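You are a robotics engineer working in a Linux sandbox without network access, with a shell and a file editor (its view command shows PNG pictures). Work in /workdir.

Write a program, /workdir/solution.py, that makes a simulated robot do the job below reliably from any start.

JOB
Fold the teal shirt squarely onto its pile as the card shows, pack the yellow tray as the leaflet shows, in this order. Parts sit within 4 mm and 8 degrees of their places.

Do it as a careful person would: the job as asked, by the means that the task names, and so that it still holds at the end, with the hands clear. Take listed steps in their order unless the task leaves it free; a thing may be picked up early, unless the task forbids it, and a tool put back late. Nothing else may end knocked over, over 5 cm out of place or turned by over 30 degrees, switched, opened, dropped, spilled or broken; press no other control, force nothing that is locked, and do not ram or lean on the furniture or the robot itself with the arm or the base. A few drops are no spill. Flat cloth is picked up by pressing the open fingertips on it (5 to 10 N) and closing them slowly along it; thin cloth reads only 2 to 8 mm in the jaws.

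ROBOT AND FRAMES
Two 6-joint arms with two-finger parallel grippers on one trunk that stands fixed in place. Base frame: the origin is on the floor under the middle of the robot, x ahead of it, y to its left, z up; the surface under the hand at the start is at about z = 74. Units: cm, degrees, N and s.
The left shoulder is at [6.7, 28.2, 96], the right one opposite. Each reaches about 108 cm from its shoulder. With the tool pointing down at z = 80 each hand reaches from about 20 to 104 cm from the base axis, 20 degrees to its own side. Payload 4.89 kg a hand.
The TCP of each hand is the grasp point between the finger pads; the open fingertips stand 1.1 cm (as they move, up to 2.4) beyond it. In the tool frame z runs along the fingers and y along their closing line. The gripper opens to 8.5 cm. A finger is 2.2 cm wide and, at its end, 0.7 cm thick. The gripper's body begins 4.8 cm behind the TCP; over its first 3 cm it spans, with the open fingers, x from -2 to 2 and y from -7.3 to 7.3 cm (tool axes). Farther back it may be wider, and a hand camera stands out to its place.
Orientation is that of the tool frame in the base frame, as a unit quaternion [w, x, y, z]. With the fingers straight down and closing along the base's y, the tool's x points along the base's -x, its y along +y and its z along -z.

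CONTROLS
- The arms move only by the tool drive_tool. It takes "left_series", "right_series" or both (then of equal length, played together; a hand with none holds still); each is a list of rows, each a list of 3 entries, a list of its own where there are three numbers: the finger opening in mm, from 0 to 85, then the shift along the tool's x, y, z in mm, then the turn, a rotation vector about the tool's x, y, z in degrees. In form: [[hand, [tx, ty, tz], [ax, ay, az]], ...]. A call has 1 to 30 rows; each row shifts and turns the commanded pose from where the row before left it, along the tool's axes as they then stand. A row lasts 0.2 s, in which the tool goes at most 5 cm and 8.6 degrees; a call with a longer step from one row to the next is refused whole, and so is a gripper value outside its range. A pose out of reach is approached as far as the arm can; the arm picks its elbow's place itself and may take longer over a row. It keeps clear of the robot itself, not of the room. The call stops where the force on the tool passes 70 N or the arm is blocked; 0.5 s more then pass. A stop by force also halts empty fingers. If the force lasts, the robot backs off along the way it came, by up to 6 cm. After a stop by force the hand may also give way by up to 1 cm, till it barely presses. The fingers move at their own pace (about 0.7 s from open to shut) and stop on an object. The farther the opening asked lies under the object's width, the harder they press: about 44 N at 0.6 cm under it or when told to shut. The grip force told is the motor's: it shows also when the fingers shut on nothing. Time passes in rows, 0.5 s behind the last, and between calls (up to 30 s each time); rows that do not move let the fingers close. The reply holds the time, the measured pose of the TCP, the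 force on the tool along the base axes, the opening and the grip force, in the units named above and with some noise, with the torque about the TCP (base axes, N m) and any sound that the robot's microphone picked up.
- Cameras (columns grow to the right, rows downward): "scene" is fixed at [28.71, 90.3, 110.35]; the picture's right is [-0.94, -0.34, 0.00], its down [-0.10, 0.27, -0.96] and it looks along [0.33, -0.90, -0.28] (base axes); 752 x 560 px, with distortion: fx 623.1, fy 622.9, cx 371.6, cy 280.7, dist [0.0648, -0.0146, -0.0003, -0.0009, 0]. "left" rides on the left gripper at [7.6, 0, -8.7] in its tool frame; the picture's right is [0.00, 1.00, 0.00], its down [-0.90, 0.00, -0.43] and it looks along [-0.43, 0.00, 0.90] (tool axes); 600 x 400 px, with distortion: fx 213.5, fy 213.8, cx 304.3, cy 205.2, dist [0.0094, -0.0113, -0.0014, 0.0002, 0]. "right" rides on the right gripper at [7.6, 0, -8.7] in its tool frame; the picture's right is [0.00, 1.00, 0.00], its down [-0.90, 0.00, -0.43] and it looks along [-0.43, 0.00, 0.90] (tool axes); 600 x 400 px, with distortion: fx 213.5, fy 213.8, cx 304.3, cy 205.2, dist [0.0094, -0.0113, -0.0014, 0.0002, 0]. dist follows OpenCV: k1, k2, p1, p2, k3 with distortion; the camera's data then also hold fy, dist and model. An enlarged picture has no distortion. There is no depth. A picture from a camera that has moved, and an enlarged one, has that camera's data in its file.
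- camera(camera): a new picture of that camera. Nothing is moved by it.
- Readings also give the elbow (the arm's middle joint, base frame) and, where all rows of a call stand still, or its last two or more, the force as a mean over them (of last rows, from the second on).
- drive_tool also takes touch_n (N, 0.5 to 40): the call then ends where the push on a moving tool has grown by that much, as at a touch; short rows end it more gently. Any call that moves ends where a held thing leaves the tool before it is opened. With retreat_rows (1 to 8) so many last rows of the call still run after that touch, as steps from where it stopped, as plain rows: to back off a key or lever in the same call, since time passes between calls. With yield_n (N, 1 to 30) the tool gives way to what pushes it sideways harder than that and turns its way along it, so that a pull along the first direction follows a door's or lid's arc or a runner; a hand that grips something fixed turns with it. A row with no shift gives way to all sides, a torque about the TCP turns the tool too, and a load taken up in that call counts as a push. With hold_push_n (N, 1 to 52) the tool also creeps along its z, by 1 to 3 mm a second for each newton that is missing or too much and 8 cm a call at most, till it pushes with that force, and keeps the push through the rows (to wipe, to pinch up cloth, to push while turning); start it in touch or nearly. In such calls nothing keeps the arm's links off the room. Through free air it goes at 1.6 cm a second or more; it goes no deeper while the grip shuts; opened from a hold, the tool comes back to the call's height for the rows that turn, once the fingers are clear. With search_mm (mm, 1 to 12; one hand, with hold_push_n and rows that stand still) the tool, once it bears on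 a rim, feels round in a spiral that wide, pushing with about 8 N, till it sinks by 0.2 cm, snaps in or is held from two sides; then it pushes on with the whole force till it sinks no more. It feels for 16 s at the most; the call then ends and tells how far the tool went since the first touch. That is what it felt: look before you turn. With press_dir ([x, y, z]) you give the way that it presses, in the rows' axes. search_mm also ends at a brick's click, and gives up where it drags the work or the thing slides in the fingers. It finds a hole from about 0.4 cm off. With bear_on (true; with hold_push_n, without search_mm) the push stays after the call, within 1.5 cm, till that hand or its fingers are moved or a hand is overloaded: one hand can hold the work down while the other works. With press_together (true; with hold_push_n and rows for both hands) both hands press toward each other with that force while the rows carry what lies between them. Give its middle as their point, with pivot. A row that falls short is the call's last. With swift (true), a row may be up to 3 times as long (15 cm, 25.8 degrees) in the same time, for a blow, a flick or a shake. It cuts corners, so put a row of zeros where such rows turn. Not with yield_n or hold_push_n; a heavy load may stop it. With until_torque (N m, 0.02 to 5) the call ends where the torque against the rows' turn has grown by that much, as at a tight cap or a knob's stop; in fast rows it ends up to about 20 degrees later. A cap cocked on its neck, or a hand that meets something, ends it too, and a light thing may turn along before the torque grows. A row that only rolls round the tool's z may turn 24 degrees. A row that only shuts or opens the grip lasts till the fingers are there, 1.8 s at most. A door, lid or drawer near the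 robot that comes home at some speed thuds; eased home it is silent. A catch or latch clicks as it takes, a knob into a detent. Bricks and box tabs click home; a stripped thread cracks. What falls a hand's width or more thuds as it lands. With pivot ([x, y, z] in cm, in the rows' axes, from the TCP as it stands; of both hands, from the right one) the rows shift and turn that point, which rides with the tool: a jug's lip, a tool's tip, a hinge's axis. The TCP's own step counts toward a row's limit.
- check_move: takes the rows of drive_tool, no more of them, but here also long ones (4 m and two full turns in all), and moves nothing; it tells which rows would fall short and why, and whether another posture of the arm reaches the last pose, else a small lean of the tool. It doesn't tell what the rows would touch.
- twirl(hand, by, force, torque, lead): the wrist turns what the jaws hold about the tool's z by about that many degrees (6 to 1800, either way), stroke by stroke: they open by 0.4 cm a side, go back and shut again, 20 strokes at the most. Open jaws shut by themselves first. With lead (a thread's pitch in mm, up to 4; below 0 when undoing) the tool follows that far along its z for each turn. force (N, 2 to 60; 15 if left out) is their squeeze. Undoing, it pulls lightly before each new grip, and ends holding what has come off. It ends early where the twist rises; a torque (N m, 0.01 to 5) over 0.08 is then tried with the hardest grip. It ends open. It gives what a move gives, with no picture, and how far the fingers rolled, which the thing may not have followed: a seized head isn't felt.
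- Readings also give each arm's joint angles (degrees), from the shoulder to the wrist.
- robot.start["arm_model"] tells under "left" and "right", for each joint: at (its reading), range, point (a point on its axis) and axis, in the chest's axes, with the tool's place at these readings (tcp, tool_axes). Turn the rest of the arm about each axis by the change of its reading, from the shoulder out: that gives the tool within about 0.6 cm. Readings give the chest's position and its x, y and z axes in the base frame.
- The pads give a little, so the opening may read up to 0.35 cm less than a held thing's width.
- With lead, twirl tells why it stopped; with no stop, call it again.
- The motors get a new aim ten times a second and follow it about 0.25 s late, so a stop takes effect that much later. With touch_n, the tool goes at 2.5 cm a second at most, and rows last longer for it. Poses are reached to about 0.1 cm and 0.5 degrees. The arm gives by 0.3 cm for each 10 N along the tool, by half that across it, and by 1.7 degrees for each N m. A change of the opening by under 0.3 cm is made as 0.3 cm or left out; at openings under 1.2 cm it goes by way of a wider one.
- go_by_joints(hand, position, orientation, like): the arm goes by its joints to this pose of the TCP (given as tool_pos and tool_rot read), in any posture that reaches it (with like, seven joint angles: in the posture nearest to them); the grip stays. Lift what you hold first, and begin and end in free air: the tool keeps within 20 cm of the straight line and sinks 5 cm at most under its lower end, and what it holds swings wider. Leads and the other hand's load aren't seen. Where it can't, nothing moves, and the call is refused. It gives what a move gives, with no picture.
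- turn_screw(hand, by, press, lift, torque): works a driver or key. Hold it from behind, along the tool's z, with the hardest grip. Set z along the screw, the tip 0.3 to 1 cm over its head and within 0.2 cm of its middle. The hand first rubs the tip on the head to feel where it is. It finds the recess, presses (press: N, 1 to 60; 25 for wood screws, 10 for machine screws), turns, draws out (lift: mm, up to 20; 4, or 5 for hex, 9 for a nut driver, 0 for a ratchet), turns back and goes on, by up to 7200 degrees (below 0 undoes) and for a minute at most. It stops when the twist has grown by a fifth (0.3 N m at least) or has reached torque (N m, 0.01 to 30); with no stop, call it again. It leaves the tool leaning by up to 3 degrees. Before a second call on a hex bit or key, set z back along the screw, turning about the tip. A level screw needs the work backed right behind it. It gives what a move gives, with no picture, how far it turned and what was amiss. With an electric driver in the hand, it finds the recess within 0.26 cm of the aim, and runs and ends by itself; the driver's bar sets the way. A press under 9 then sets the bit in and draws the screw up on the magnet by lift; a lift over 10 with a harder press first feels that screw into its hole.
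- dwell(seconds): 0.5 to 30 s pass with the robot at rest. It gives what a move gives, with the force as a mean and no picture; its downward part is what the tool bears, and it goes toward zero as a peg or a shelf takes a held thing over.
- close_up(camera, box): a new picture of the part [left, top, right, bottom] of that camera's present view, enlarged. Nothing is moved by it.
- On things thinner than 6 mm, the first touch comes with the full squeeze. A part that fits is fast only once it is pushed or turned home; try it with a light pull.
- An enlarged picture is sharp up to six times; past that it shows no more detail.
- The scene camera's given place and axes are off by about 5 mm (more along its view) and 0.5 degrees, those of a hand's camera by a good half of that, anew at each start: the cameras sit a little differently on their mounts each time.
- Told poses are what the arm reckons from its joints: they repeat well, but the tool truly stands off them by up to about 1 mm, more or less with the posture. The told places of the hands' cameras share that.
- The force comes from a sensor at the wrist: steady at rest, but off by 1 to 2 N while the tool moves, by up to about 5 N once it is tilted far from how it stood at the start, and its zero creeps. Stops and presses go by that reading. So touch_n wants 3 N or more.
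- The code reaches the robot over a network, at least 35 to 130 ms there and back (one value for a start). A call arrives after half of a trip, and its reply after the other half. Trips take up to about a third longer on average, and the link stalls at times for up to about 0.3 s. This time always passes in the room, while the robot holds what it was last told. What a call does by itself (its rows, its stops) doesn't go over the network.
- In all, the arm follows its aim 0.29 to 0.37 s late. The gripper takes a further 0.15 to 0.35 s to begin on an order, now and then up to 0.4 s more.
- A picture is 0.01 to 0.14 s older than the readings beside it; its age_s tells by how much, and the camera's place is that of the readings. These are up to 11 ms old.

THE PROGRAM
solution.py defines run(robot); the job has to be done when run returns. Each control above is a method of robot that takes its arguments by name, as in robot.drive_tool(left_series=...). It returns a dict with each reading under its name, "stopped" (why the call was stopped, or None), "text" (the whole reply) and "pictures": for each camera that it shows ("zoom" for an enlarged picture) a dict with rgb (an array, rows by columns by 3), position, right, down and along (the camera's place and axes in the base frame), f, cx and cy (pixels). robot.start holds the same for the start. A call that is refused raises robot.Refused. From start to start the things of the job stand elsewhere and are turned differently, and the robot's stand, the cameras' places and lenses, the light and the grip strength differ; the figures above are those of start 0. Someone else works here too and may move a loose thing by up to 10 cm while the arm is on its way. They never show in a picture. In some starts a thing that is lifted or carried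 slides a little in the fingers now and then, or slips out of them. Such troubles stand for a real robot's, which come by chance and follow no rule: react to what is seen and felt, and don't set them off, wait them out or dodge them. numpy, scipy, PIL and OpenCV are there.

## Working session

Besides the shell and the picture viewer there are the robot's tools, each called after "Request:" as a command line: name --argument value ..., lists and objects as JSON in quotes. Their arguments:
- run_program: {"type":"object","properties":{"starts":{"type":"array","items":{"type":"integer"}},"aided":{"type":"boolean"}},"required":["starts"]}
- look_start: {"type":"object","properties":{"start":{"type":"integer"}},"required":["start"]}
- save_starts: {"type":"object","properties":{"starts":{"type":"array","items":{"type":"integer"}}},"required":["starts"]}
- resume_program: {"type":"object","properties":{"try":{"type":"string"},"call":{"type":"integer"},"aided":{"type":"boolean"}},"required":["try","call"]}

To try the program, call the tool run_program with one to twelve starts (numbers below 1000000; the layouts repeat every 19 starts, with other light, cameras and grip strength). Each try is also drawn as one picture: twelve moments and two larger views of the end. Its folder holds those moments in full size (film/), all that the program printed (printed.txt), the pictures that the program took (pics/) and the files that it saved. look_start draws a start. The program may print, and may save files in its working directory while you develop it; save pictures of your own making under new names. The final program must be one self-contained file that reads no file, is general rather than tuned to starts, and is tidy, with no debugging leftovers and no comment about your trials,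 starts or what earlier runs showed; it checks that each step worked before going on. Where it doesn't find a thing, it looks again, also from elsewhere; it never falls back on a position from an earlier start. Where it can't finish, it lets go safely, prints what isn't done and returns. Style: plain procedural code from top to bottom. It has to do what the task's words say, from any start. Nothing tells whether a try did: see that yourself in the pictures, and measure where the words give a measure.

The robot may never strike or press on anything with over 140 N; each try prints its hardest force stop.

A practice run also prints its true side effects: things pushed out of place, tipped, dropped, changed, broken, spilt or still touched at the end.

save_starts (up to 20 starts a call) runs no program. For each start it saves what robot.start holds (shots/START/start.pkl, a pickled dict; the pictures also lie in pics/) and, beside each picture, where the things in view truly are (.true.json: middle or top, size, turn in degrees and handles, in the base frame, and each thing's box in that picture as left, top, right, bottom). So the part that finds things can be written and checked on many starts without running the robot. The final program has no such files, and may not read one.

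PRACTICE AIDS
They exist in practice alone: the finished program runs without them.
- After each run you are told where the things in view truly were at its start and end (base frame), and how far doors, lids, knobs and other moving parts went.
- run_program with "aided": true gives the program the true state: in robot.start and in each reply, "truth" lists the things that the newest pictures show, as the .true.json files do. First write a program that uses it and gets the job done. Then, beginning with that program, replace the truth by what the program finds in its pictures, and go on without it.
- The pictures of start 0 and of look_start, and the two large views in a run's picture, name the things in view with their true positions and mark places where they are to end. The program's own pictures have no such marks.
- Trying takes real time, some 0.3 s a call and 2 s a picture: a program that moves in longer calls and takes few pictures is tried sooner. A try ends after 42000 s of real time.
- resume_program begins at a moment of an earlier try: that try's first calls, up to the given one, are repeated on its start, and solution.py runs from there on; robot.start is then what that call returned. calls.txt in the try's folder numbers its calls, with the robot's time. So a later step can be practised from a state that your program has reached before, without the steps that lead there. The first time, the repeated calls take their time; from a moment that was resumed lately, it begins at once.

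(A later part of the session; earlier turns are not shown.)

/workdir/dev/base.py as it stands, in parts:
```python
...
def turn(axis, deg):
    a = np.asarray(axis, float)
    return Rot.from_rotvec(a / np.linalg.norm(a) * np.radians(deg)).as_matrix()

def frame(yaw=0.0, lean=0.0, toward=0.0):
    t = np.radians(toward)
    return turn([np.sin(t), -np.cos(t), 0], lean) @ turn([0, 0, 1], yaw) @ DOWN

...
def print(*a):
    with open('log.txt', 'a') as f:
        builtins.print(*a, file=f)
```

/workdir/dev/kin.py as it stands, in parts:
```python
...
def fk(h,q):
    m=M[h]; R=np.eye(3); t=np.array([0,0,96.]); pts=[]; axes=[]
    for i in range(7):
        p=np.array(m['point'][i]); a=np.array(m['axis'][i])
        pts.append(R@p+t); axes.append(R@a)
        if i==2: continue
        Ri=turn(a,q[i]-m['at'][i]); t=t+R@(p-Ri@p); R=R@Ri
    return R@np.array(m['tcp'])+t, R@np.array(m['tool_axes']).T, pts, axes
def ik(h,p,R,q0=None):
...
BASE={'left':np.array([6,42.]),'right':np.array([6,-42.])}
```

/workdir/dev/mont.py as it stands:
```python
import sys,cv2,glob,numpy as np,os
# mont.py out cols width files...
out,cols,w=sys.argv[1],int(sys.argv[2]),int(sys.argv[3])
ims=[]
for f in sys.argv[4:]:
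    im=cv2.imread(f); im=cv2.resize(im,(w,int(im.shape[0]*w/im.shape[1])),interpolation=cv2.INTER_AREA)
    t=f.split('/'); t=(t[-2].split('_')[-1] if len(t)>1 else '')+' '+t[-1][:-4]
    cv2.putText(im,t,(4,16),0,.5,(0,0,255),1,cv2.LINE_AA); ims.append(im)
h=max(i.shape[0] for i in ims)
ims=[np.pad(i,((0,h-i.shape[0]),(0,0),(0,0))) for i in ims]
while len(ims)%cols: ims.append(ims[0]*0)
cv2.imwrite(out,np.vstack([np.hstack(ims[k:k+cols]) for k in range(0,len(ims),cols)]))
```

```bash
cd /workdir; R=$(ls runs | tail -1 | cut -d_ -f1); f=""; for s in 12 88 164 31 107 183 50 126 202 69 145 221; do d=runs/${R}_start$s; f="$f $d/d0.jpg $d/d5.jpg"; echo $s $(grep -E "note|d4|^[0-9]" $d/log.txt | cut -c1-150); done; python3 dev/mont.py tmp/m.png 6 290 $f
```

```text
12 note: ["right hand out of reach, approached as far as the arm can: row 2 (row 2: the arm would meet the robot's body; short by 0.4 cm and 0.0 degree d4 [([57.1, -36.9, 80.2], 83.8)] 1026.0364603996277
88 note: ["right hand out of reach, approached as far as the arm can: row 2 (row 2: the arm would meet the robot's body; short by 0.4 cm and 0.0 degree d4 [([58.6, -36.1, 80.3], 83.6)] 1022.1745209693909
164 note: ["right hand out of reach, approached as far as the arm can: row 2 (row 2: the arm would meet the robot's body; short by 0.5 cm and 0.0 degree d4 [([58.9, -36.6, 80.1], 83.4)] 909.6422805786133
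31 note: ['right hand out of reach, approached as far as the arm can: row 18 (row 18: joint 3 at its end (1 is at the shoulder); short by 1.6 cm and 1. note: ['right hand out of reach, approached as far as the arm can: row 1 (row 1: joint 3 at its end (1 is at the shoulder); short by 2.3 cm and 0.0 note: ["right hand out of reach, approached as far as the arm can: row 3 (row 3: the arm would meet the robot's body; short by 1.0 cm and 0.0 degree d4 [([58.2, -37.1, 79.7], 82.8)] 975.7421817779541
107 note: ['right hand out of reach, approached as far as the arm can: row 18 (row 18: joint 3 at its end (1 is at the shoulder); short by 1.7 cm and 1. note: ['right hand out of reach, approached as far as the arm can: row 1 (row 1: joint 3 at its end (1 is at the shoulder); short by 2.4 cm and 0.0 note: ["right hand out of reach, approached as far as the arm can: row 2 (row 2: the arm would meet the robot's body; short by 0.4 cm and 0.0 degree d4 [([59.2, -36.9, 79.9], 83.9)] 924.2936663627625
183 note: ['right hand out of reach, approached as far as the arm can: row 18 (row 18: joint 3 at its end (1 is at the shoulder); short by 1.6 cm and 1. note: ['right hand out of reach, approached as far as the arm can: row 1 (row 1: joint 3 at its end (1 is at the shoulder); short by 2.3 cm and 0.0 note: ["right hand out of reach, approached as far as the arm can: row 3 (row 3: the arm would meet the robot's body; short by 1.0 cm and 0.0 degree d4 [([59.2, -36.2, 79.9], 84.2)] 966.8964474201202
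50 note: ['left hand out of reach, approached as far as the arm can: row 12 (row 12: joint 6 at its end (1 is at the shoulder); short by 0.8 cm and 6.0 note: ['left hand out of reach, approached as far as the arm can: row 1 (row 1: joint 6 at its end (1 is at the shoulder); short by 2.1 cm and 7.0 d note: ['left hand out of reach, approached as far as the arm can: row 2 (row 2: joint 6 at its end (1 is at the shoulder); short by 0.0 cm and 0.0 d note: ['left hand out of reach, approached as far as the arm can: row 1 (row 1: joint 6 at its end (1 is at the shoulder); short by 2.4 cm and 8.0 d note: ['left hand out of reach, approached as far as the arm can: row 1 (row 1: joint 6 at its end (1 is at the shoulder); short by 1.8 cm and 1.0 d note: ['left hand out of reach, approached as far as the arm can: row 4 (row 4: joint 6 at its end (1 is at the shoulder); short by 2.1 cm and 1.0 d note: ["right hand out of reach, approached as far as the arm can: row 3 (row 3: the arm would meet the robot's body; short by 1.0 cm and 0.0 degree d4 [([58.3, -0.6, 75.3], 77.7)] 912.8245449066162
126 note: ['left hand out of reach, approached as far as the arm can: row 12 (row 12: joint 6 at its end (1 is at the shoulder); short by 0.7 cm and 5.0 note: ['left hand out of reach, approached as far as the arm can: row 1 (row 1: joint 6 at its end (1 is at the shoulder); short by 2.1 cm and 7.0 d note: ['left hand out of reach, approached as far as the arm can: row 4 (row 4: joint 6 at its end (1 is at the shoulder); short by 0.2 cm and 0.0 d note: ['left hand out of reach, approached as far as the arm can: row 1 (row 1: joint 6 at its end (1 is at the shoulder); short by 2.4 cm and 8.0 d note: ['left hand out of reach, approached as far as the arm can: row 1 (row 1: joint 6 at its end (1 is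 at the shoulder); short by 1.8 cm and 1.0 d note: ['left hand out of reach, approached as far as the arm can: row 4 (row 4: joint 6 at its end (1 is at the shoulder); short by 2.1 cm and 1.0 d note: ["right hand out of reach, approached as far as the arm can: row 3 (row 3: the arm would meet the robot's body; short by 1.0 cm and 0.0 degree d4 [([57.9, -0.9, 75.2], 77.7)] 612.9102263450623
202 note: ['left hand out of reach, approached as far as the arm can: row 12 (row 12: joint 6 at its end (1 is at the shoulder); short by 0.7 cm and 5.0 note: ['left hand out of reach, approached as far as the arm can: row 1 (row 1: joint 6 at its end (1 is at the shoulder); short by 2.1 cm and 7.0 d note: ['left hand out of reach, approached as far as the arm can: row 2 (row 2: joint 6 at its end (1 is at the shoulder); short by 0.0 cm and 0.0 d note: ['left hand out of reach, approached as far as the arm can: row 1 (row 1: joint 6 at its end (1 is at the shoulder); short by 2.4 cm and 8.0 d note: ['left hand out of reach, approached as far as the arm can: row 1 (row 1: joint 6 at its end (1 is at the shoulder); short by 1.8 cm and 1.0 d note: ['left hand out of reach, approached as far as the arm can: row 4 (row 4: joint 6 at its end (1 is at the shoulder); short by 2.1 cm and 1.0 d note: ["right hand out of reach, approached as far as the arm can: row 3 (row 3: the arm would meet the robot's body; short by 1.0 cm and 0.0 degree d4 [([58.0, -0.2, 75.2], 78.1)] 556.0641331672668
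69 note: ['left hand out of reach, approached as far as the arm can: row 12 (row 12: joint 6 at its end (1 is at the shoulder); short by 0.8 cm and 5.0 note: ['left hand out of reach, approached as far as the arm can: row 1 (row 1: joint 6 at its end (1 is at the shoulder); short by 2.1 cm and 7.0 d note: ['left hand out of reach, approached as far as the arm can: row 3 (row 3: joint 6 at its end (1 is at the shoulder); short by 0.0 cm and 0.0 d note: ['left hand out of reach, approached as far as the arm can: row 1 (row 1: joint 6 at its end (1 is at the shoulder); short by 2.4 cm and 8.0 d note: ['left hand out of reach, approached as far as the arm can: row 1 (row 1: joint 6 at its end (1 is at the shoulder); short by 1.8 cm and 1.0 d note: ['left hand out of reach, approached as far as the arm can: row 4 (row 4: joint 6 at its end (1 is at the shoulder); short by 2.1 cm and 1.0 d note: ["right hand out of reach, approached as far as the arm can: row 3 (row 3: the arm would meet the robot's body; short by 1.0 cm and 0.0 degree d4 [([57.9, -0.3, 75.2], 78.4)] 756.9951508045197
145 note: ['left hand out of reach, approached as far as the arm can: row 12 (row 12: joint 6 at its end (1 is at the shoulder); short by 0.7 cm and 5.0 note: ['left hand out of reach, approached as far as the arm can: row 1 (row 1: joint 6 at its end (1 is at the shoulder); short by 2.1 cm and 7.0 d note: ['left hand out of reach, approached as far as the arm can: row 3 (row 3: joint 6 at its end (1 is at the shoulder); short by 0.0 cm and 0.0 d note: ['left hand out of reach, approached as far as the arm can: row 1 (row 1: joint 6 at its end (1 is at the shoulder); short by 2.4 cm and 8.0 d note: ['left hand out of reach, approached as far as the arm can: row 1 (row 1: joint 6 at its end (1 is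 at the shoulder); short by 1.8 cm and 1.0 d note: ['left hand out of reach, approached as far as the arm can: row 4 (row 4: joint 6 at its end (1 is at the shoulder); short by 2.1 cm and 1.0 d note: ["right hand out of reach, approached as far as the arm can: row 3 (row 3: the arm would meet the robot's body; short by 1.0 cm and 0.0 degree d4 [([58.1, -0.6, 75.3], 77.9)] 630.9004094600677
221 note: ["right hand out of reach, approached as far as the arm can: row 3 (row 3: the arm would meet the robot's body; short by 1.0 cm and 0.0 degree d4 [([59.4, -36.3, 79.9], 83.3)] 1156.696319103241
```

View /workdir/tmp/m.png

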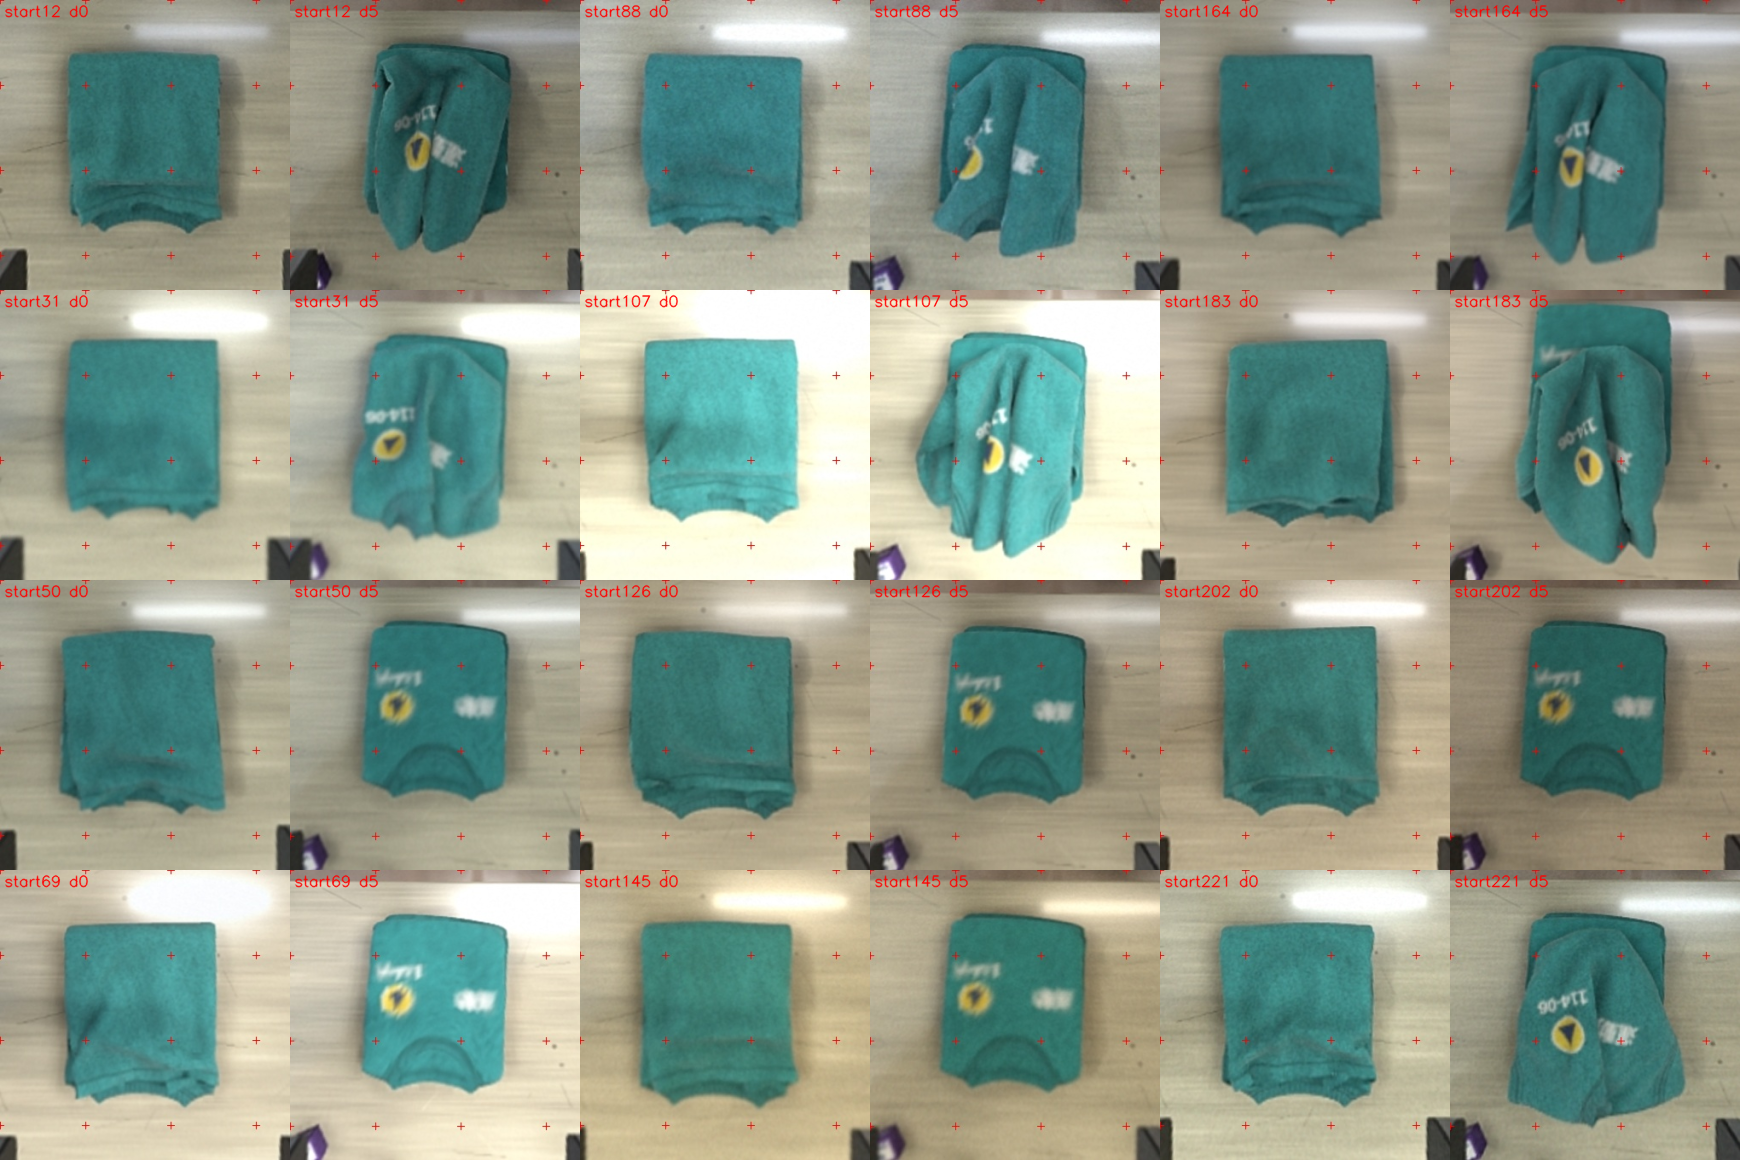

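```bash
cd /workdir/dev; cat >> kin.py <<'E'
def aik(h,p,R):
    """analytic joints: returns (q0,span,q4,q5,q6-ish)"""
    sg=1 if h=='left' else -1
    W=p-R[:,2]*24.2; d=W[:2]-BASE[h]; D=np.linalg.norm(d)
    hd=np.arctan2(d[1],d[0])+sg*np.arcsin(min(1,13.4/D))
    e=np.array([np.cos(hd),np.sin(hd),0]); n=np.array([-e[1],e[0],0])
    a=np.cross(R[:,2],n); a/=np.linalg.norm(a)
    w1=W-10*a-np.r_[BASE[h],96]
    return np.hypot(w1@e,w1[2])
PILES={0:(52.5,-58.6,12),1:(67,-51,-4),3:(61,-32,3),4:(66,-56,0),5:(71.5,-52,-4),6:(69,-32,-3),7:(56,-50.6,-5),8:(67.7,-39,3),10:(74.8,-43.6,-19),11:(65,-27,-1),12:(56.6,-36.4,-3),13:(53.6,-36,23),14:(66.8,-41,7),15:(59,-54,-4),16:(74,-40.6,-6),17:(71.6,-51.4,9),18:(64,-53.7,10)}
E
cat > /workdir/tmp/t.py <<'E'
import sys; sys.path.insert(0,'/workdir/dev')
from kin import *
for h in ('left','right'):
    p=np.array([70,0,85.]); R=frame(10,30,-50); q,e=ik(h,p,R); _,_,pts,_=fk(h,q)
    print(aik(h,p,R), np.sqrt(42.5**2+39.2**2+2*42.5*39.2*np.cos(np.radians(q[3]))),q)
for k,(x,y,a) in PILES.items():
    Z=turn([0,0,1],a); out=[]
    for b in (15,25,35):
      for g in (45,60,80):
        R=Z@turn([1,0,0],-g)@frame(0,b,0)
        for s in np.arange(-3,20,.25):
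            tip=np.array([x,y,78.2+15])+Z@[-9.2,-9.2+s,0]
            if aik('left',tip-R[:,2]*2.35,R)<81.2: break
        out.append(s)
    print(k,np.array(out))
print(R[:,2])
E
python3 /workdir/tmp/t.py
```

```text
(no output)
```

```bash
cd /workdir; ls; ls dev tmp runs | head -100; cat dev/base.py
```

```text
dev
pics
runs
shots
solution.py
start0
tmp
dev:
base.py
cloth0.py
e1.py
e2.py
e3.py
e4.py
e5.py
kin.py
log.txt
mont.py

runs:
002_start0
003_start1
004_start0
005_start0
006_start0
006_start19
006_start38
006_start57
007_start12
007_start31
007_start50
007_start69
008_start107
008_start12
008_start126
008_start145
008_start164
008_start183
008_start202
008_start221
008_start31
008_start50
008_start69
008_start88

tmp:
m.png
m0.png
m12.png
m16.png
m4.png
m8.png
t.py
import numpy as np, cv2, pickle
from scipy.spatial.transform import Rotation as Rot
np.set_printoptions(precision=2, suppress=True, linewidth=200)
TABLE = 74.0
DOWN = np.diag([-1.0, 1.0, -1.0])
S = {}

def turn(axis, deg):
    a = np.asarray(axis, float)
    return Rot.from_rotvec(a / np.linalg.norm(a) * np.radians(deg)).as_matrix()

def frame(yaw=0.0, lean=0.0, toward=0.0):
    t = np.radians(toward)
    return turn([np.sin(t), -np.cos(t), 0], lean) @ turn([0, 0, 1], yaw) @ DOWN

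def note(r):
    S.setdefault('r', {}).update(r)
    return r

def begin(robot):
    S['robot'] = robot
    note(robot.start)
    S['grip'] = {h: (85.0 if robot.start[h+'_opening']>8 else 0.0) for h in ('left','right')}

def pose(h):
    r = S['r']
    w, x, y, z = r[h + '_tool_rot']
    return np.array(r[h + '_tool_pos'], float), Rot.from_quat([x, y, z, w]).as_matrix()

def make_rows(paths, step, spin):
    n = max(len(p) for p in paths.values())
    cur = {h: pose(h) + (S['grip'][h],) for h in paths}
    rows = {h: [] for h in paths}
    for k in range(n):
        goal = {}
        count = 1
        for h, path in paths.items():
            w = path[min(k, len(path) - 1)]
            p = np.array(w[0], float); R = w[1]
            g = w[2] if len(w) > 2 else cur[h][2]
            rv = Rot.from_matrix(cur[h][1].T @ R).as_rotvec()
            goal[h] = p, R, g, rv
            count = max(count, int(np.ceil(np.linalg.norm(p - cur[h][0]) / step - 1e-6)), int(np.ceil(np.degrees(np.linalg.norm(rv)) / spin - 1e-6)))
        for h in paths:
            p0, R0, g0 = cur[h]
            p, R, g, rv = goal[h]
            for i in range(count):
                Ri = R0 @ Rot.from_rotvec(rv * i / count).as_matrix()
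                rows[h].append([float(g0 + (g - g0) * (i + 1) / count), (Ri.T @ (p - p0) * 10 / count).tolist(), np.degrees(rv / count).tolist()])
            cur[h] = p, R, g
    return rows

def drive(rows, **kw):
    n = len(next(iter(rows.values())))
    for i in range(0, n, 30):
        r = note(S['robot'].drive_tool(**{h + '_series': v[i:i + 30] for h, v in rows.items()}, **kw))
        for h, v in rows.items():
            S['grip'][h] = v[i:i + 30][-1][0]
        extra = [l for l in r['text'].split('\n') if not l.startswith(('time_s', 'left_', 'right_', 'chest', 'left joints allow', 'right joints allow'))]
        if extra: print('  note:', extra)
        if r['stopped']:
            break
    return r

def move(step=4.5, spin=8.0, opts={}, **paths):
    return drive(make_rows(paths, step, spin), **opts)

def check(step=4.5, spin=8.0, **paths):
    rows = make_rows(paths, 1000, 1000)
    return S['robot'].check_move(**{h + '_series': v for h, v in rows.items()})

def still(grips, **kw):
    return drive({h: [[float(g), [0, 0, 0], [0, 0, 0]] for g in gs] for h, gs in grips.items()}, **kw)

def show(tag):
    r = S['r']
    print(tag, 't', r['time_s'], *[f"| {h[0]} z{r[h+'_tool_pos'][2]} F{r[h+'_force'][2]} o{r[h+'_opening']} g{r[h+'_finger_force']}" for h in ('left', 'right')])

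def project(pic, P):
    d = np.asarray(P, float) - pic['position']
    z = d @ pic['along']
    z = np.where(z > 1e-3, z, np.nan)
    x, y = d @ pic['right'] / z, d @ pic['down'] / z
    if pic.get('dist') is not None:
        k1, k2, p1, p2, k3 = pic['dist']
        r2 = x * x + y * y
        r2 = np.where(r2 < 3.6, r2, np.nan)
        s = 1 + k1 * r2 + k2 * r2 ** 2 + k3 * r2 ** 3
        x, y = x * s + 2 * p1 * x * y + p2 * (r2 + 2 * x * x), y * s + p1 * (r2 + 2 * y * y) + 2 * p2 * x * y
    return np.stack([pic['f'] * x + pic['cx'], pic.get('fy', pic['f']) * y + pic['cy']], -1)

def spy(name, centre, half=25):
    pic = S['scene']
    c = np.array(centre, float)
    u = project(pic, c); d = np.linalg.norm(c - pic['position'])
    w = half * pic['f'] / d
    box = [int(max(0, u[0] - w)), int(max(0, u[1] - w * .75)), int(min(751, u[0] + w)), int(min(559, u[1] + w * .75))]
    r = S['robot'].close_up(camera='scene', box=box)
    cv2.imwrite(name + '.jpg', r['pictures']['zoom']['rgb'][:, :, ::-1])

def overhead(pic, box, z=TABLE, res=0.1):
    """Picture redrawn as a map of the level z; rows grow with x, columns with y."""
    xs = np.arange(box[0], box[1], res); ys = np.arange(box[2], box[3], res)
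    X, Y = np.meshgrid(xs, ys, indexing='ij')
    uv = np.nan_to_num(project(pic, np.stack([X, Y, np.full_like(X, z)], -1)), nan=-9).astype(np.float32)
    return cv2.remap(pic['rgb'], uv[..., 0], uv[..., 1], cv2.INTER_CUBIC)

def snap(h):
    return note(S['robot'].camera(camera=h))['pictures'][h]

def truth(name='teal'):
    return [t for t in S['r'].get('truth', []) if name in t['name']]

def topview(name, h, c, size=30, z=TABLE + .5):
    pic = snap(h)
    im = overhead(pic, [c[0] - size, c[0] + size, c[1] - size, c[1] + size], z, 0.1)
    for k in range(-size, size + 1, 10):
        for j in range(-size, size + 1, 10):
            cv2.drawMarker(im, ((j + size) * 10, (k + size) * 10), (255, 0, 0), cv2.MARKER_CROSS, 8)
    cv2.imwrite(name + '.jpg', im[:, :, ::-1])
    print(name, [(t['own_corners'], t['neck'], t['top_z']) for t in truth()])

def variant():
    import os
    return int(os.getcwd().split('start')[-1]) // 19

import builtins
def print(*a):
    with open('log.txt', 'a') as f:
        builtins.print(*a, file=f)
```

```bash
cd /workdir; cat dev/cloth0.py; cat dev/e5.py; cat dev/kin.py; cat tmp/t.py
```

```text
TIP = 2.35
def at(tip, R, *g):
    return (np.asarray(tip, float) - R[:, 2] * TIP, R) + g

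def tip_of(h):
    p, R = pose(h)
    return p + R[:, 2] * TIP

def pinch(spots, force=7, n=6):
    """spots: hand -> (point of the resting finger, R, direction toward the sweeping finger, width)"""
    paths, rows = {}, {}
    for h, (p, R, out, w) in spots.items():
        s = np.sign(R[:2, 1] @ out)
        mid = np.array(p, float) + R[:, 1] * s * w / 20 + [0, 0, 0.75 * abs(R[2, 0])]
        paths[h] = [at(mid + [0, 0, 7], R, w), at(mid + [0, 0, 2], R), at(mid + [0, 0, 0.1], R)]
        d = (w - 9) / n
        rows[h] = [[w, [0, 0, 0], [0, 0, 0]]] * 3 + [[w - d * (k + 1), [0, -s * d / 2, 0], [0, 0, 0]] for k in range(n)] + [[0, [0, 0, 0], [0, 0, 0]]] * 3
    move(**paths)
    drive(rows, hold_push_n=force); show('pinch')

def let_go(ways, sweep=1.2, width=24):
    paths = {}
    for h, d in ways.items():
        p, R = pose(h); d = np.r_[d, 0]
        paths[h] = [(p, R, 10), (p + d * 0.6 + [0, 0, .1], R, width), (p + d * 1.2 + [0, 0, .2], R), (p + d * (1.2 + sweep) + [0, 0, .5], R), (p + d * (1.5 + sweep) + [0, 0, 2.5], R), (p + [0, 0, 10], R)]
    move(**paths)

def side_fold(c, side, hs, hh, lean):
    xc, yc = c
    F = frame(0, lean, 0)
    grabs = {hs: (9.8 + 1.6 * abs(F[2, 0]), 22.8, 40, 9.6), hh: (-20.8, 13.9, 38, 9.3)}
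    move(**{h: [at([xc + g[0], yc + side * g[1], 88], F, g[2])] for h, g in grabs.items()})
    pinch({h: ((xc + g[0], yc + side * g[1], TABLE + .3), F, (0, side), g[2]) for h, g in grabs.items()})
    paths = {}
    for h, (u, v, w, line) in grabs.items():
        r = v - line
        paths[h] = []
        for k in np.linspace(0, 1, 17)[1:]:
            a = k * np.pi
            paths[h].append(at([xc + u, yc + side * (line + (r + 0.3) * np.cos(a)), 74.4 + 1.1 * k + 0.75 * abs(F[2, 0]) + 0.55 * r * np.sin(a)], F))
    move(**paths)
    let_go({h: (0, -side) for h in grabs})

RS = {'left': frame(-90, 12, -90), 'right': frame(90, 12, 90)}
def hem_fold(c, drag, tilt):
    xc, yc = c
    vs = {'left': 6.2, 'right': -6.2}
    move(**{h: [at([xc - 21, yc + vs[h] * 2, 90], RS[h], 42)] for h in vs})
    pinch({h: ((xc - 20.3, yc + vs[h], TABLE + .6), RS[h], (-1, 0), 42) for h in vs})
    paths = {}
    for h in vs:
        paths[h] = [at([xc - 20.6 - drag * k, yc + vs[h], 74.6 + 2.5 * min(1, 3 * k)], RS[h]) for k in np.linspace(0, 1, 9)[1:]]
        for k in np.linspace(0, 1, 21)[2:]:
            a = k * np.pi
            R = turn([0, 1, 0], tilt * max(0, 2 * k - 1)) @ RS[h]
            paths[h].append(at([xc - drag - 2.4 - 18.1 * np.cos(a), yc + vs[h], 76.0 + 0.5 * k + 11 * np.sin(a)], R))
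    move(**paths)
    let_go({h: (1, 0) for h in vs}, 2.0)

def aim(eye, target):
    a = np.array(target, float) - eye; a /= np.linalg.norm(a)
    r = np.cross(a, [0, 0, 1]); r /= np.linalg.norm(r)
    d = np.cross(a, r)
    R = np.c_[r, d, a] @ np.array([[0, 1, 0], [-.9026, 0, -.4305], [-.4305, 0, .9026]])
    return (np.array(eye) - R @ [7.6, 0, -8.7], R)

def peek(name, centre, half=20, h='left'):
    p, R = pose(h)
    pic = dict(position=p + R @ [7.6, 0, -8.7], right=R[:, 1], down=R @ [-.9026, 0, -.4305], along=R @ [-.4305, 0, .9026], f=213.5, cx=304, cy=205)
    u = project(pic, centre); w = half * 213 / np.linalg.norm(centre - pic['position'])
    box = [int(max(0, u[0] - w)), int(max(0, u[1] - w * .67)), int(min(599, u[0] + w)), int(min(399, u[1] + w * .67))]
    r = note(S['robot'].close_up(camera=h, box=box))
    cv2.imwrite(name + '.jpg', r['pictures']['zoom']['rgb'][:, :, ::-1])
    print(name, [(t['centre'], t['top_z']) for t in truth()])

def lay(pile, L, depth, tilt, yaw0):
    ang = pile['yaw'] + 90
    e = np.array([np.cos(np.radians(ang)), np.sin(np.radians(ang)), 0]); P = np.r_[pile['centre'][:2], 78.2]
    over = 5
    top = P + e * (11.45 + over) + [0, 0, L + 2]
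    a = tip_of('right')
    ks = [.5 - .5 * np.cos(np.pi * k) for k in np.linspace(0, 1, 37)[1:]]
    move(right=[at(a + (top - a) * k, frame(yaw0 + (-90 + ang - yaw0) * k)) for k in ks])
    peek('d3', top - [0, 0, 12], 24)
    end = -11.45 + depth - 0.7
    path = []
    for k in np.linspace(0, 1, 21):
        s = 11.45 + over + (end - 11.45 - over) * k
        z = 1.5 + (L - 3) * (1 - k) ** 1.5
        path.append(at(P + e * s + [0, 0, z], frame(-90 + ang, tilt * k, ang)))
    move(right=path); show('laid')
    release(e)
    return P

def release(e):
    p, R = pose('right')
    move(right=[(p, R, 12), (p - e * .5, R, 24), (p - e * 1.5, R), (p - e * 2.5 + [0, 0, .3], R), (p - e * 3 + [0, 0, 2], R), (p - e * 2 + [0, 0, 12], R)])

def final(P):
    move(right=[(P - [3, 0, -28], frame(), 85)])
    peek('d4', P + [0, 0, 2], 18)
    topview('d5', 'right', P, 17, 80.5)

def run(robot):
    import time
    t0=time.time()
    begin(robot); S['scene']=robot.start['pictures']['scene']
    V=variant()
    c=truth()[0]['centre'][:2]; xc, yc = c
    pile=dict(centre=(56.6,-36.4),yaw=-93)
    lean=[0,0,20][V//4%3]
    side_fold(c,1,'left','right',lean)
    F=frame(0,lean,0)
    move(left=[([xc-15,yc+30,95],F)],right=[([xc-25,yc-30,95],F)])
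    side_fold(c,-1,'right','left',lean)
    move(left=[([xc-20,yc+25,95],F)],right=[([xc,yc-25,95],F)])
    drag=18
    hem_fold(c,drag,20)
    x0 = xc - drag - 1.6
    eye = aim(np.array([xc-8, yc+48, 103]), [xc-8, yc-30, 45])
    def clear():
        move(left=[(pose('left')[0]+[0,10,6],pose('left')[1]),eye+(85,)], right=[(pose('right')[0]+[0,-5,6],pose('right')[1]),([xc-12,yc,103],frame(),85)])
    clear()
    topview('d0','right',(x0+11,yc),17,76.5)
    mode=V%4
    depth=2.4 if mode==0 else 2.8
    L=23-depth
    if mode in (0,1):
        R=frame(90)
        move(right=[at([x0, yc, 88], R, 45)])
        pinch({'right': ((x0 + depth, yc, TABLE + 1.2), R, (-1, 0), depth * 10 + 15)})
        if mode==0:   # lift nearly straight up, slowly
            path=[at([x0+depth+10*k*k,yc,75+(L+5)*k],R) for k in np.linspace(0,1,19)[1:]]
        else:   # roll it over its collar end
            path=[at([x0+depth+32*k,yc,75+13*np.sin(k*np.pi/2)],frame(90,-20*k,0)) for k in np.linspace(0,1,21)[1:]]
            move(right=path); peek('d1',np.array([x0+22,yc,82]),24)
            path=[at([x0+depth+32-3*k,yc,88+12*k],frame(90,-20*(1-k),0)) for k in np.linspace(0,1,9)[1:]]
        move(right=path); peek('d2',tip_of('right')-[0,0,11],22)
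        final(lay(pile,L,depth,35,90))
    else:
        vs = {'left': 6.2, 'right': -6.2}
        move(**{h: [at([x0, yc + vs[h] * 3, 92], RS[h], 42)] for h in vs})
        pinch({h: ((x0 + depth, yc + vs[h], TABLE + 1.2), RS[h], (-1, 0), 43) for h in vs})
        paths={}
        for h in vs:
            paths[h]=[at([x0+depth+6*k*k,yc+vs[h],75+(L+1)*k],RS[h]) for k in np.linspace(0,1,11)[1:]]
            paths[h]+=[at([x0+depth+6-8*k,yc+vs[h],76+L],RS[h]) for k in np.linspace(0,1,7)[1:]]
            paths[h]+=[at([x0+depth-2+26*k,yc+vs[h],75.5+(L+.5)*(1-k)**1.4],turn([0,1,0],20*k)@RS[h]) for k in np.linspace(0,1,21)[1:]]
        move(**paths)
        let_go({h:(1,0) for h in vs},2.0)
        clear()
        x1=x0+depth+24+depth-.5
        topview('d1','right',(x1-11,yc),17,76.5)
        R=frame(90)
        move(right=[at([x1, yc, 88], R, 45)])
        pinch({'right': ((x1 - depth, yc, TABLE + 1.2), R, (1, 0), depth * 10 + 15)})
        back=10 if mode==2 else 0
        move(right=[at([x1-depth-back*k*k,yc,75+(L+5)*k],R) for k in np.linspace(0,1,19)[1:]]); peek('d2',tip_of('right')-[0,0,11],22)
        final(lay(pile,L,depth,35,90))
    print(time.time()-t0)
from base import *
from scipy.optimize import least_squares
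M=pickle.load(open('/workdir/shots/0/start.pkl','rb'))['arm_model']
def fk(h,q):
    m=M[h]; R=np.eye(3); t=np.array([0,0,96.]); pts=[]; axes=[]
    for i in range(7):
        p=np.array(m['point'][i]); a=np.array(m['axis'][i])
        pts.append(R@p+t); axes.append(R@a)
        if i==2: continue
        Ri=turn(a,q[i]-m['at'][i]); t=t+R@(p-Ri@p); R=R@Ri
    return R@np.array(m['tcp'])+t, R@np.array(m['tool_axes']).T, pts, axes
def ik(h,p,R,q0=None):
    m=M[h]; q0=np.array(m['at'] if q0 is None else q0,float); idx=[0,1,3,4,5,6]
    lo=np.array(m['range'])[idx,0]; hi=np.array(m['range'])[idx,1]
    def f(x):
        q=np.zeros(7); q[idx]=x; a,B,_,_=fk(h,q)
        return np.r_[a-p, 20*Rot.from_matrix(B.T@R).as_rotvec()]
    r=least_squares(f,np.clip(q0[idx],lo+.1,hi-.1),bounds=(lo,hi),xtol=1e-5,ftol=1e-5)
    q=np.zeros(7); q[idx]=r.x
    return q,np.linalg.norm(r.fun)
def caps(h,q):
    p,R,pts,ax=fk(h,q)
    w=p-R[:,2]*24.2
    e=pts[3]; w1=pts[4]; w2=pts[5]
    return [(e,w1,5.0),(w1,w2,4.8),(w2,w,4.8),(w,p-R[:,2]*9,4.6),(p-R[:,2]*7+R[:,1]*4,p-R[:,2]*7-R[:,1]*4,2.5),(p-R[:,2]*8,p+R[:,2]*1,1.6),(p+R@[7.6,0,-8.7],p+R@[4,0,-12],2.2),(pts[1],e+(pts[1]-pts[0]),6.0)]
def gap(qa,qb):
    A,B=caps('left',qa),caps('right',qb); t=np.linspace(0,1,25)[:,None]; best=(99,)
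    for i,(a,b,r) in enumerate(A):
        for j,(c,d,s) in enumerate(B):
            D=np.linalg.norm((a+(b-a)*t)[:,None]-(c+(d-c)*t)[None],axis=2).min()-r-s
            best=min(best,(round(D,1),i,j))
    return best
LAY=[(62.4,-15),(77.4,-10),(77.4,0),(67.4,5),(77.4,-15),(82.4,-15),(77.4,5),(67.4,-10),(75.2,-4.1),(82.4,-5),(75.2,6.5),(67.4,0),(62.4,0),(79.7,-9.3),(72.4,-15)]
BASE={'left':np.array([6,42.]),'right':np.array([6,-42.])}
def aik(h,p,R):
    """analytic joints: returns (q0,span,q4,q5,q6-ish)"""
    sg=1 if h=='left' else -1
    W=p-R[:,2]*24.2; d=W[:2]-BASE[h]; D=np.linalg.norm(d)
    hd=np.arctan2(d[1],d[0])+sg*np.arcsin(min(1,13.4/D))
    e=np.array([np.cos(hd),np.sin(hd),0]); n=np.array([-e[1],e[0],0])
    a=np.cross(R[:,2],n); a/=np.linalg.norm(a)
    w1=W-10*a-np.r_[BASE[h],96]
    return np.hypot(w1@e,w1[2])
PILES={0:(52.5,-58.6,12),1:(67,-51,-4),3:(61,-32,3),4:(66,-56,0),5:(71.5,-52,-4),6:(69,-32,-3),7:(56,-50.6,-5),8:(67.7,-39,3),10:(74.8,-43.6,-19),11:(65,-27,-1),12:(56.6,-36.4,-3),13:(53.6,-36,23),14:(66.8,-41,7),15:(59,-54,-4),16:(74,-40.6,-6),17:(71.6,-51.4,9),18:(64,-53.7,10)}
import sys; sys.path.insert(0,'/workdir/dev')
from kin import *
for h in ('left','right'):
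    p=np.array([70,0,85.]); R=frame(10,30,-50); q,e=ik(h,p,R); _,_,pts,_=fk(h,q)
    print(aik(h,p,R), np.sqrt(42.5**2+39.2**2+2*42.5*39.2*np.cos(np.radians(q[3]))),q)
for k,(x,y,a) in PILES.items():
    Z=turn([0,0,1],a); out=[]
    for b in (15,25,35):
      for g in (45,60,80):
        R=Z@turn([1,0,0],-g)@frame(0,b,0)
        for s in np.arange(-3,20,.25):
            tip=np.array([x,y,78.2+15])+Z@[-9.2,-9.2+s,0]
            if aik('left',tip-R[:,2]*2.35,R)<81.2: break
        out.append(s)
    print(k,np.array(out))
print(R[:,2])
```

```bash
cd /workdir; sed -i 's/^from kin import \*/from kin import *\nfrom builtins import print/' tmp/t.py; cd tmp && python3 t.py; rm -f log.txt ../dev/log.txt ../log.txt; ls ../runs/008_start12; cat ../runs/008_start12/calls.txt | head -50; python3 -c "import mujoco" ; python3 -c "import numba"; pip list 2>/dev/null | head -40
```

```text
54.96627314602696 54.95887837472801 [ 18.32  38.97   0.    95.55 160.69  74.78  31.88]
65.57526109138189 65.57597877846197 [ 32.22  47.02   0.    73.3  124.8  119.7   21.03]
0 [11.    8.5   9.   11.75  9.75 10.25 13.25 11.75 12.5 ]
1 [7.   4.75 6.25 6.   4.   5.   5.75 4.   5.  ]
3 [-3. -3. -3. -3. -3. -3. -3. -3. -3.]
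4 [12.    9.75 10.75 11.25  9.25 10.25 11.5   9.75 10.75]
5 [11.    8.75 10.5   9.5   7.75  9.    9.25  7.5   8.75]
6 [-3. -3. -3. -3. -3. -3. -3. -3. -3.]
7 [ 0.75 -1.5  -0.5   0.25 -2.   -1.    0.5  -1.25 -0.5 ]
8 [-3. -3. -3. -3. -3. -3. -3. -3. -3.]
10 [ 3.5   1.25  6.25 -0.5  -2.    1.75 -2.75 -3.   -1.25]
11 [-3. -3. -3. -3. -3. -3. -3. -3. -3.]
12 [-3. -3. -3. -3. -3. -3. -3. -3. -3.]
13 [-3. -3. -3. -3. -3. -3. -3. -3. -3.]
14 [-1.   -3.   -2.5  -1.   -3.   -2.5  -0.5  -2.25 -1.5 ]
15 [5.75 3.5  4.5  5.25 3.   4.   5.25 3.75 4.5 ]
16 [ 0.5  -1.75  0.5  -1.25 -3.   -1.5  -2.   -3.   -2.25]
17 [11.75  9.5  10.25 11.5   9.5  10.25 12.25 10.5  11.25]
18 [10.25  7.75  8.5  10.5   8.25  9.   11.5   9.75 10.5 ]
[ 0.7  -0.69 -0.14]
calls.txt
d0.jpg
d2.jpg
d3.jpg
d4.jpg
d5.jpg
film
film.png
log.txt
pics
printed.txt
solution.py
1 2.4 s drive_tool
2 4.2 s drive_tool
3 8.0 s drive_tool
4 11.9 s drive_tool
5 18.9 s drive_tool
6 21.8 s drive_tool
7 25.2 s drive_tool
8 26.9 s drive_tool
9 34.9 s drive_tool
10 38.9 s drive_tool
11 41.4 s drive_tool
12 43.6 s drive_tool
13 47.4 s drive_tool
14 49.4 s drive_tool
15 53.4 s drive_tool
16 59.6 s drive_tool
17 66.6 s drive_tool
18 72.1 s drive_tool
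19 72.2 s camera
20 75.5 s drive_tool
21 77.2 s drive_tool
22 80.6 s drive_tool
23 84.9 s drive_tool
24 85.0 s close_up
25 92.1 s drive_tool
26 94.1 s drive_tool
27 94.3 s close_up
28 99.2 s drive_tool
29 101.4 s drive_tool
30 104.8 s drive_tool
31 105.0 s close_up
32 105.1 s cameraTraceback (most recent call last):
  File "<string>", line 1, in <module>
    import numba
ModuleNotFoundError: No module named 'numba'
```

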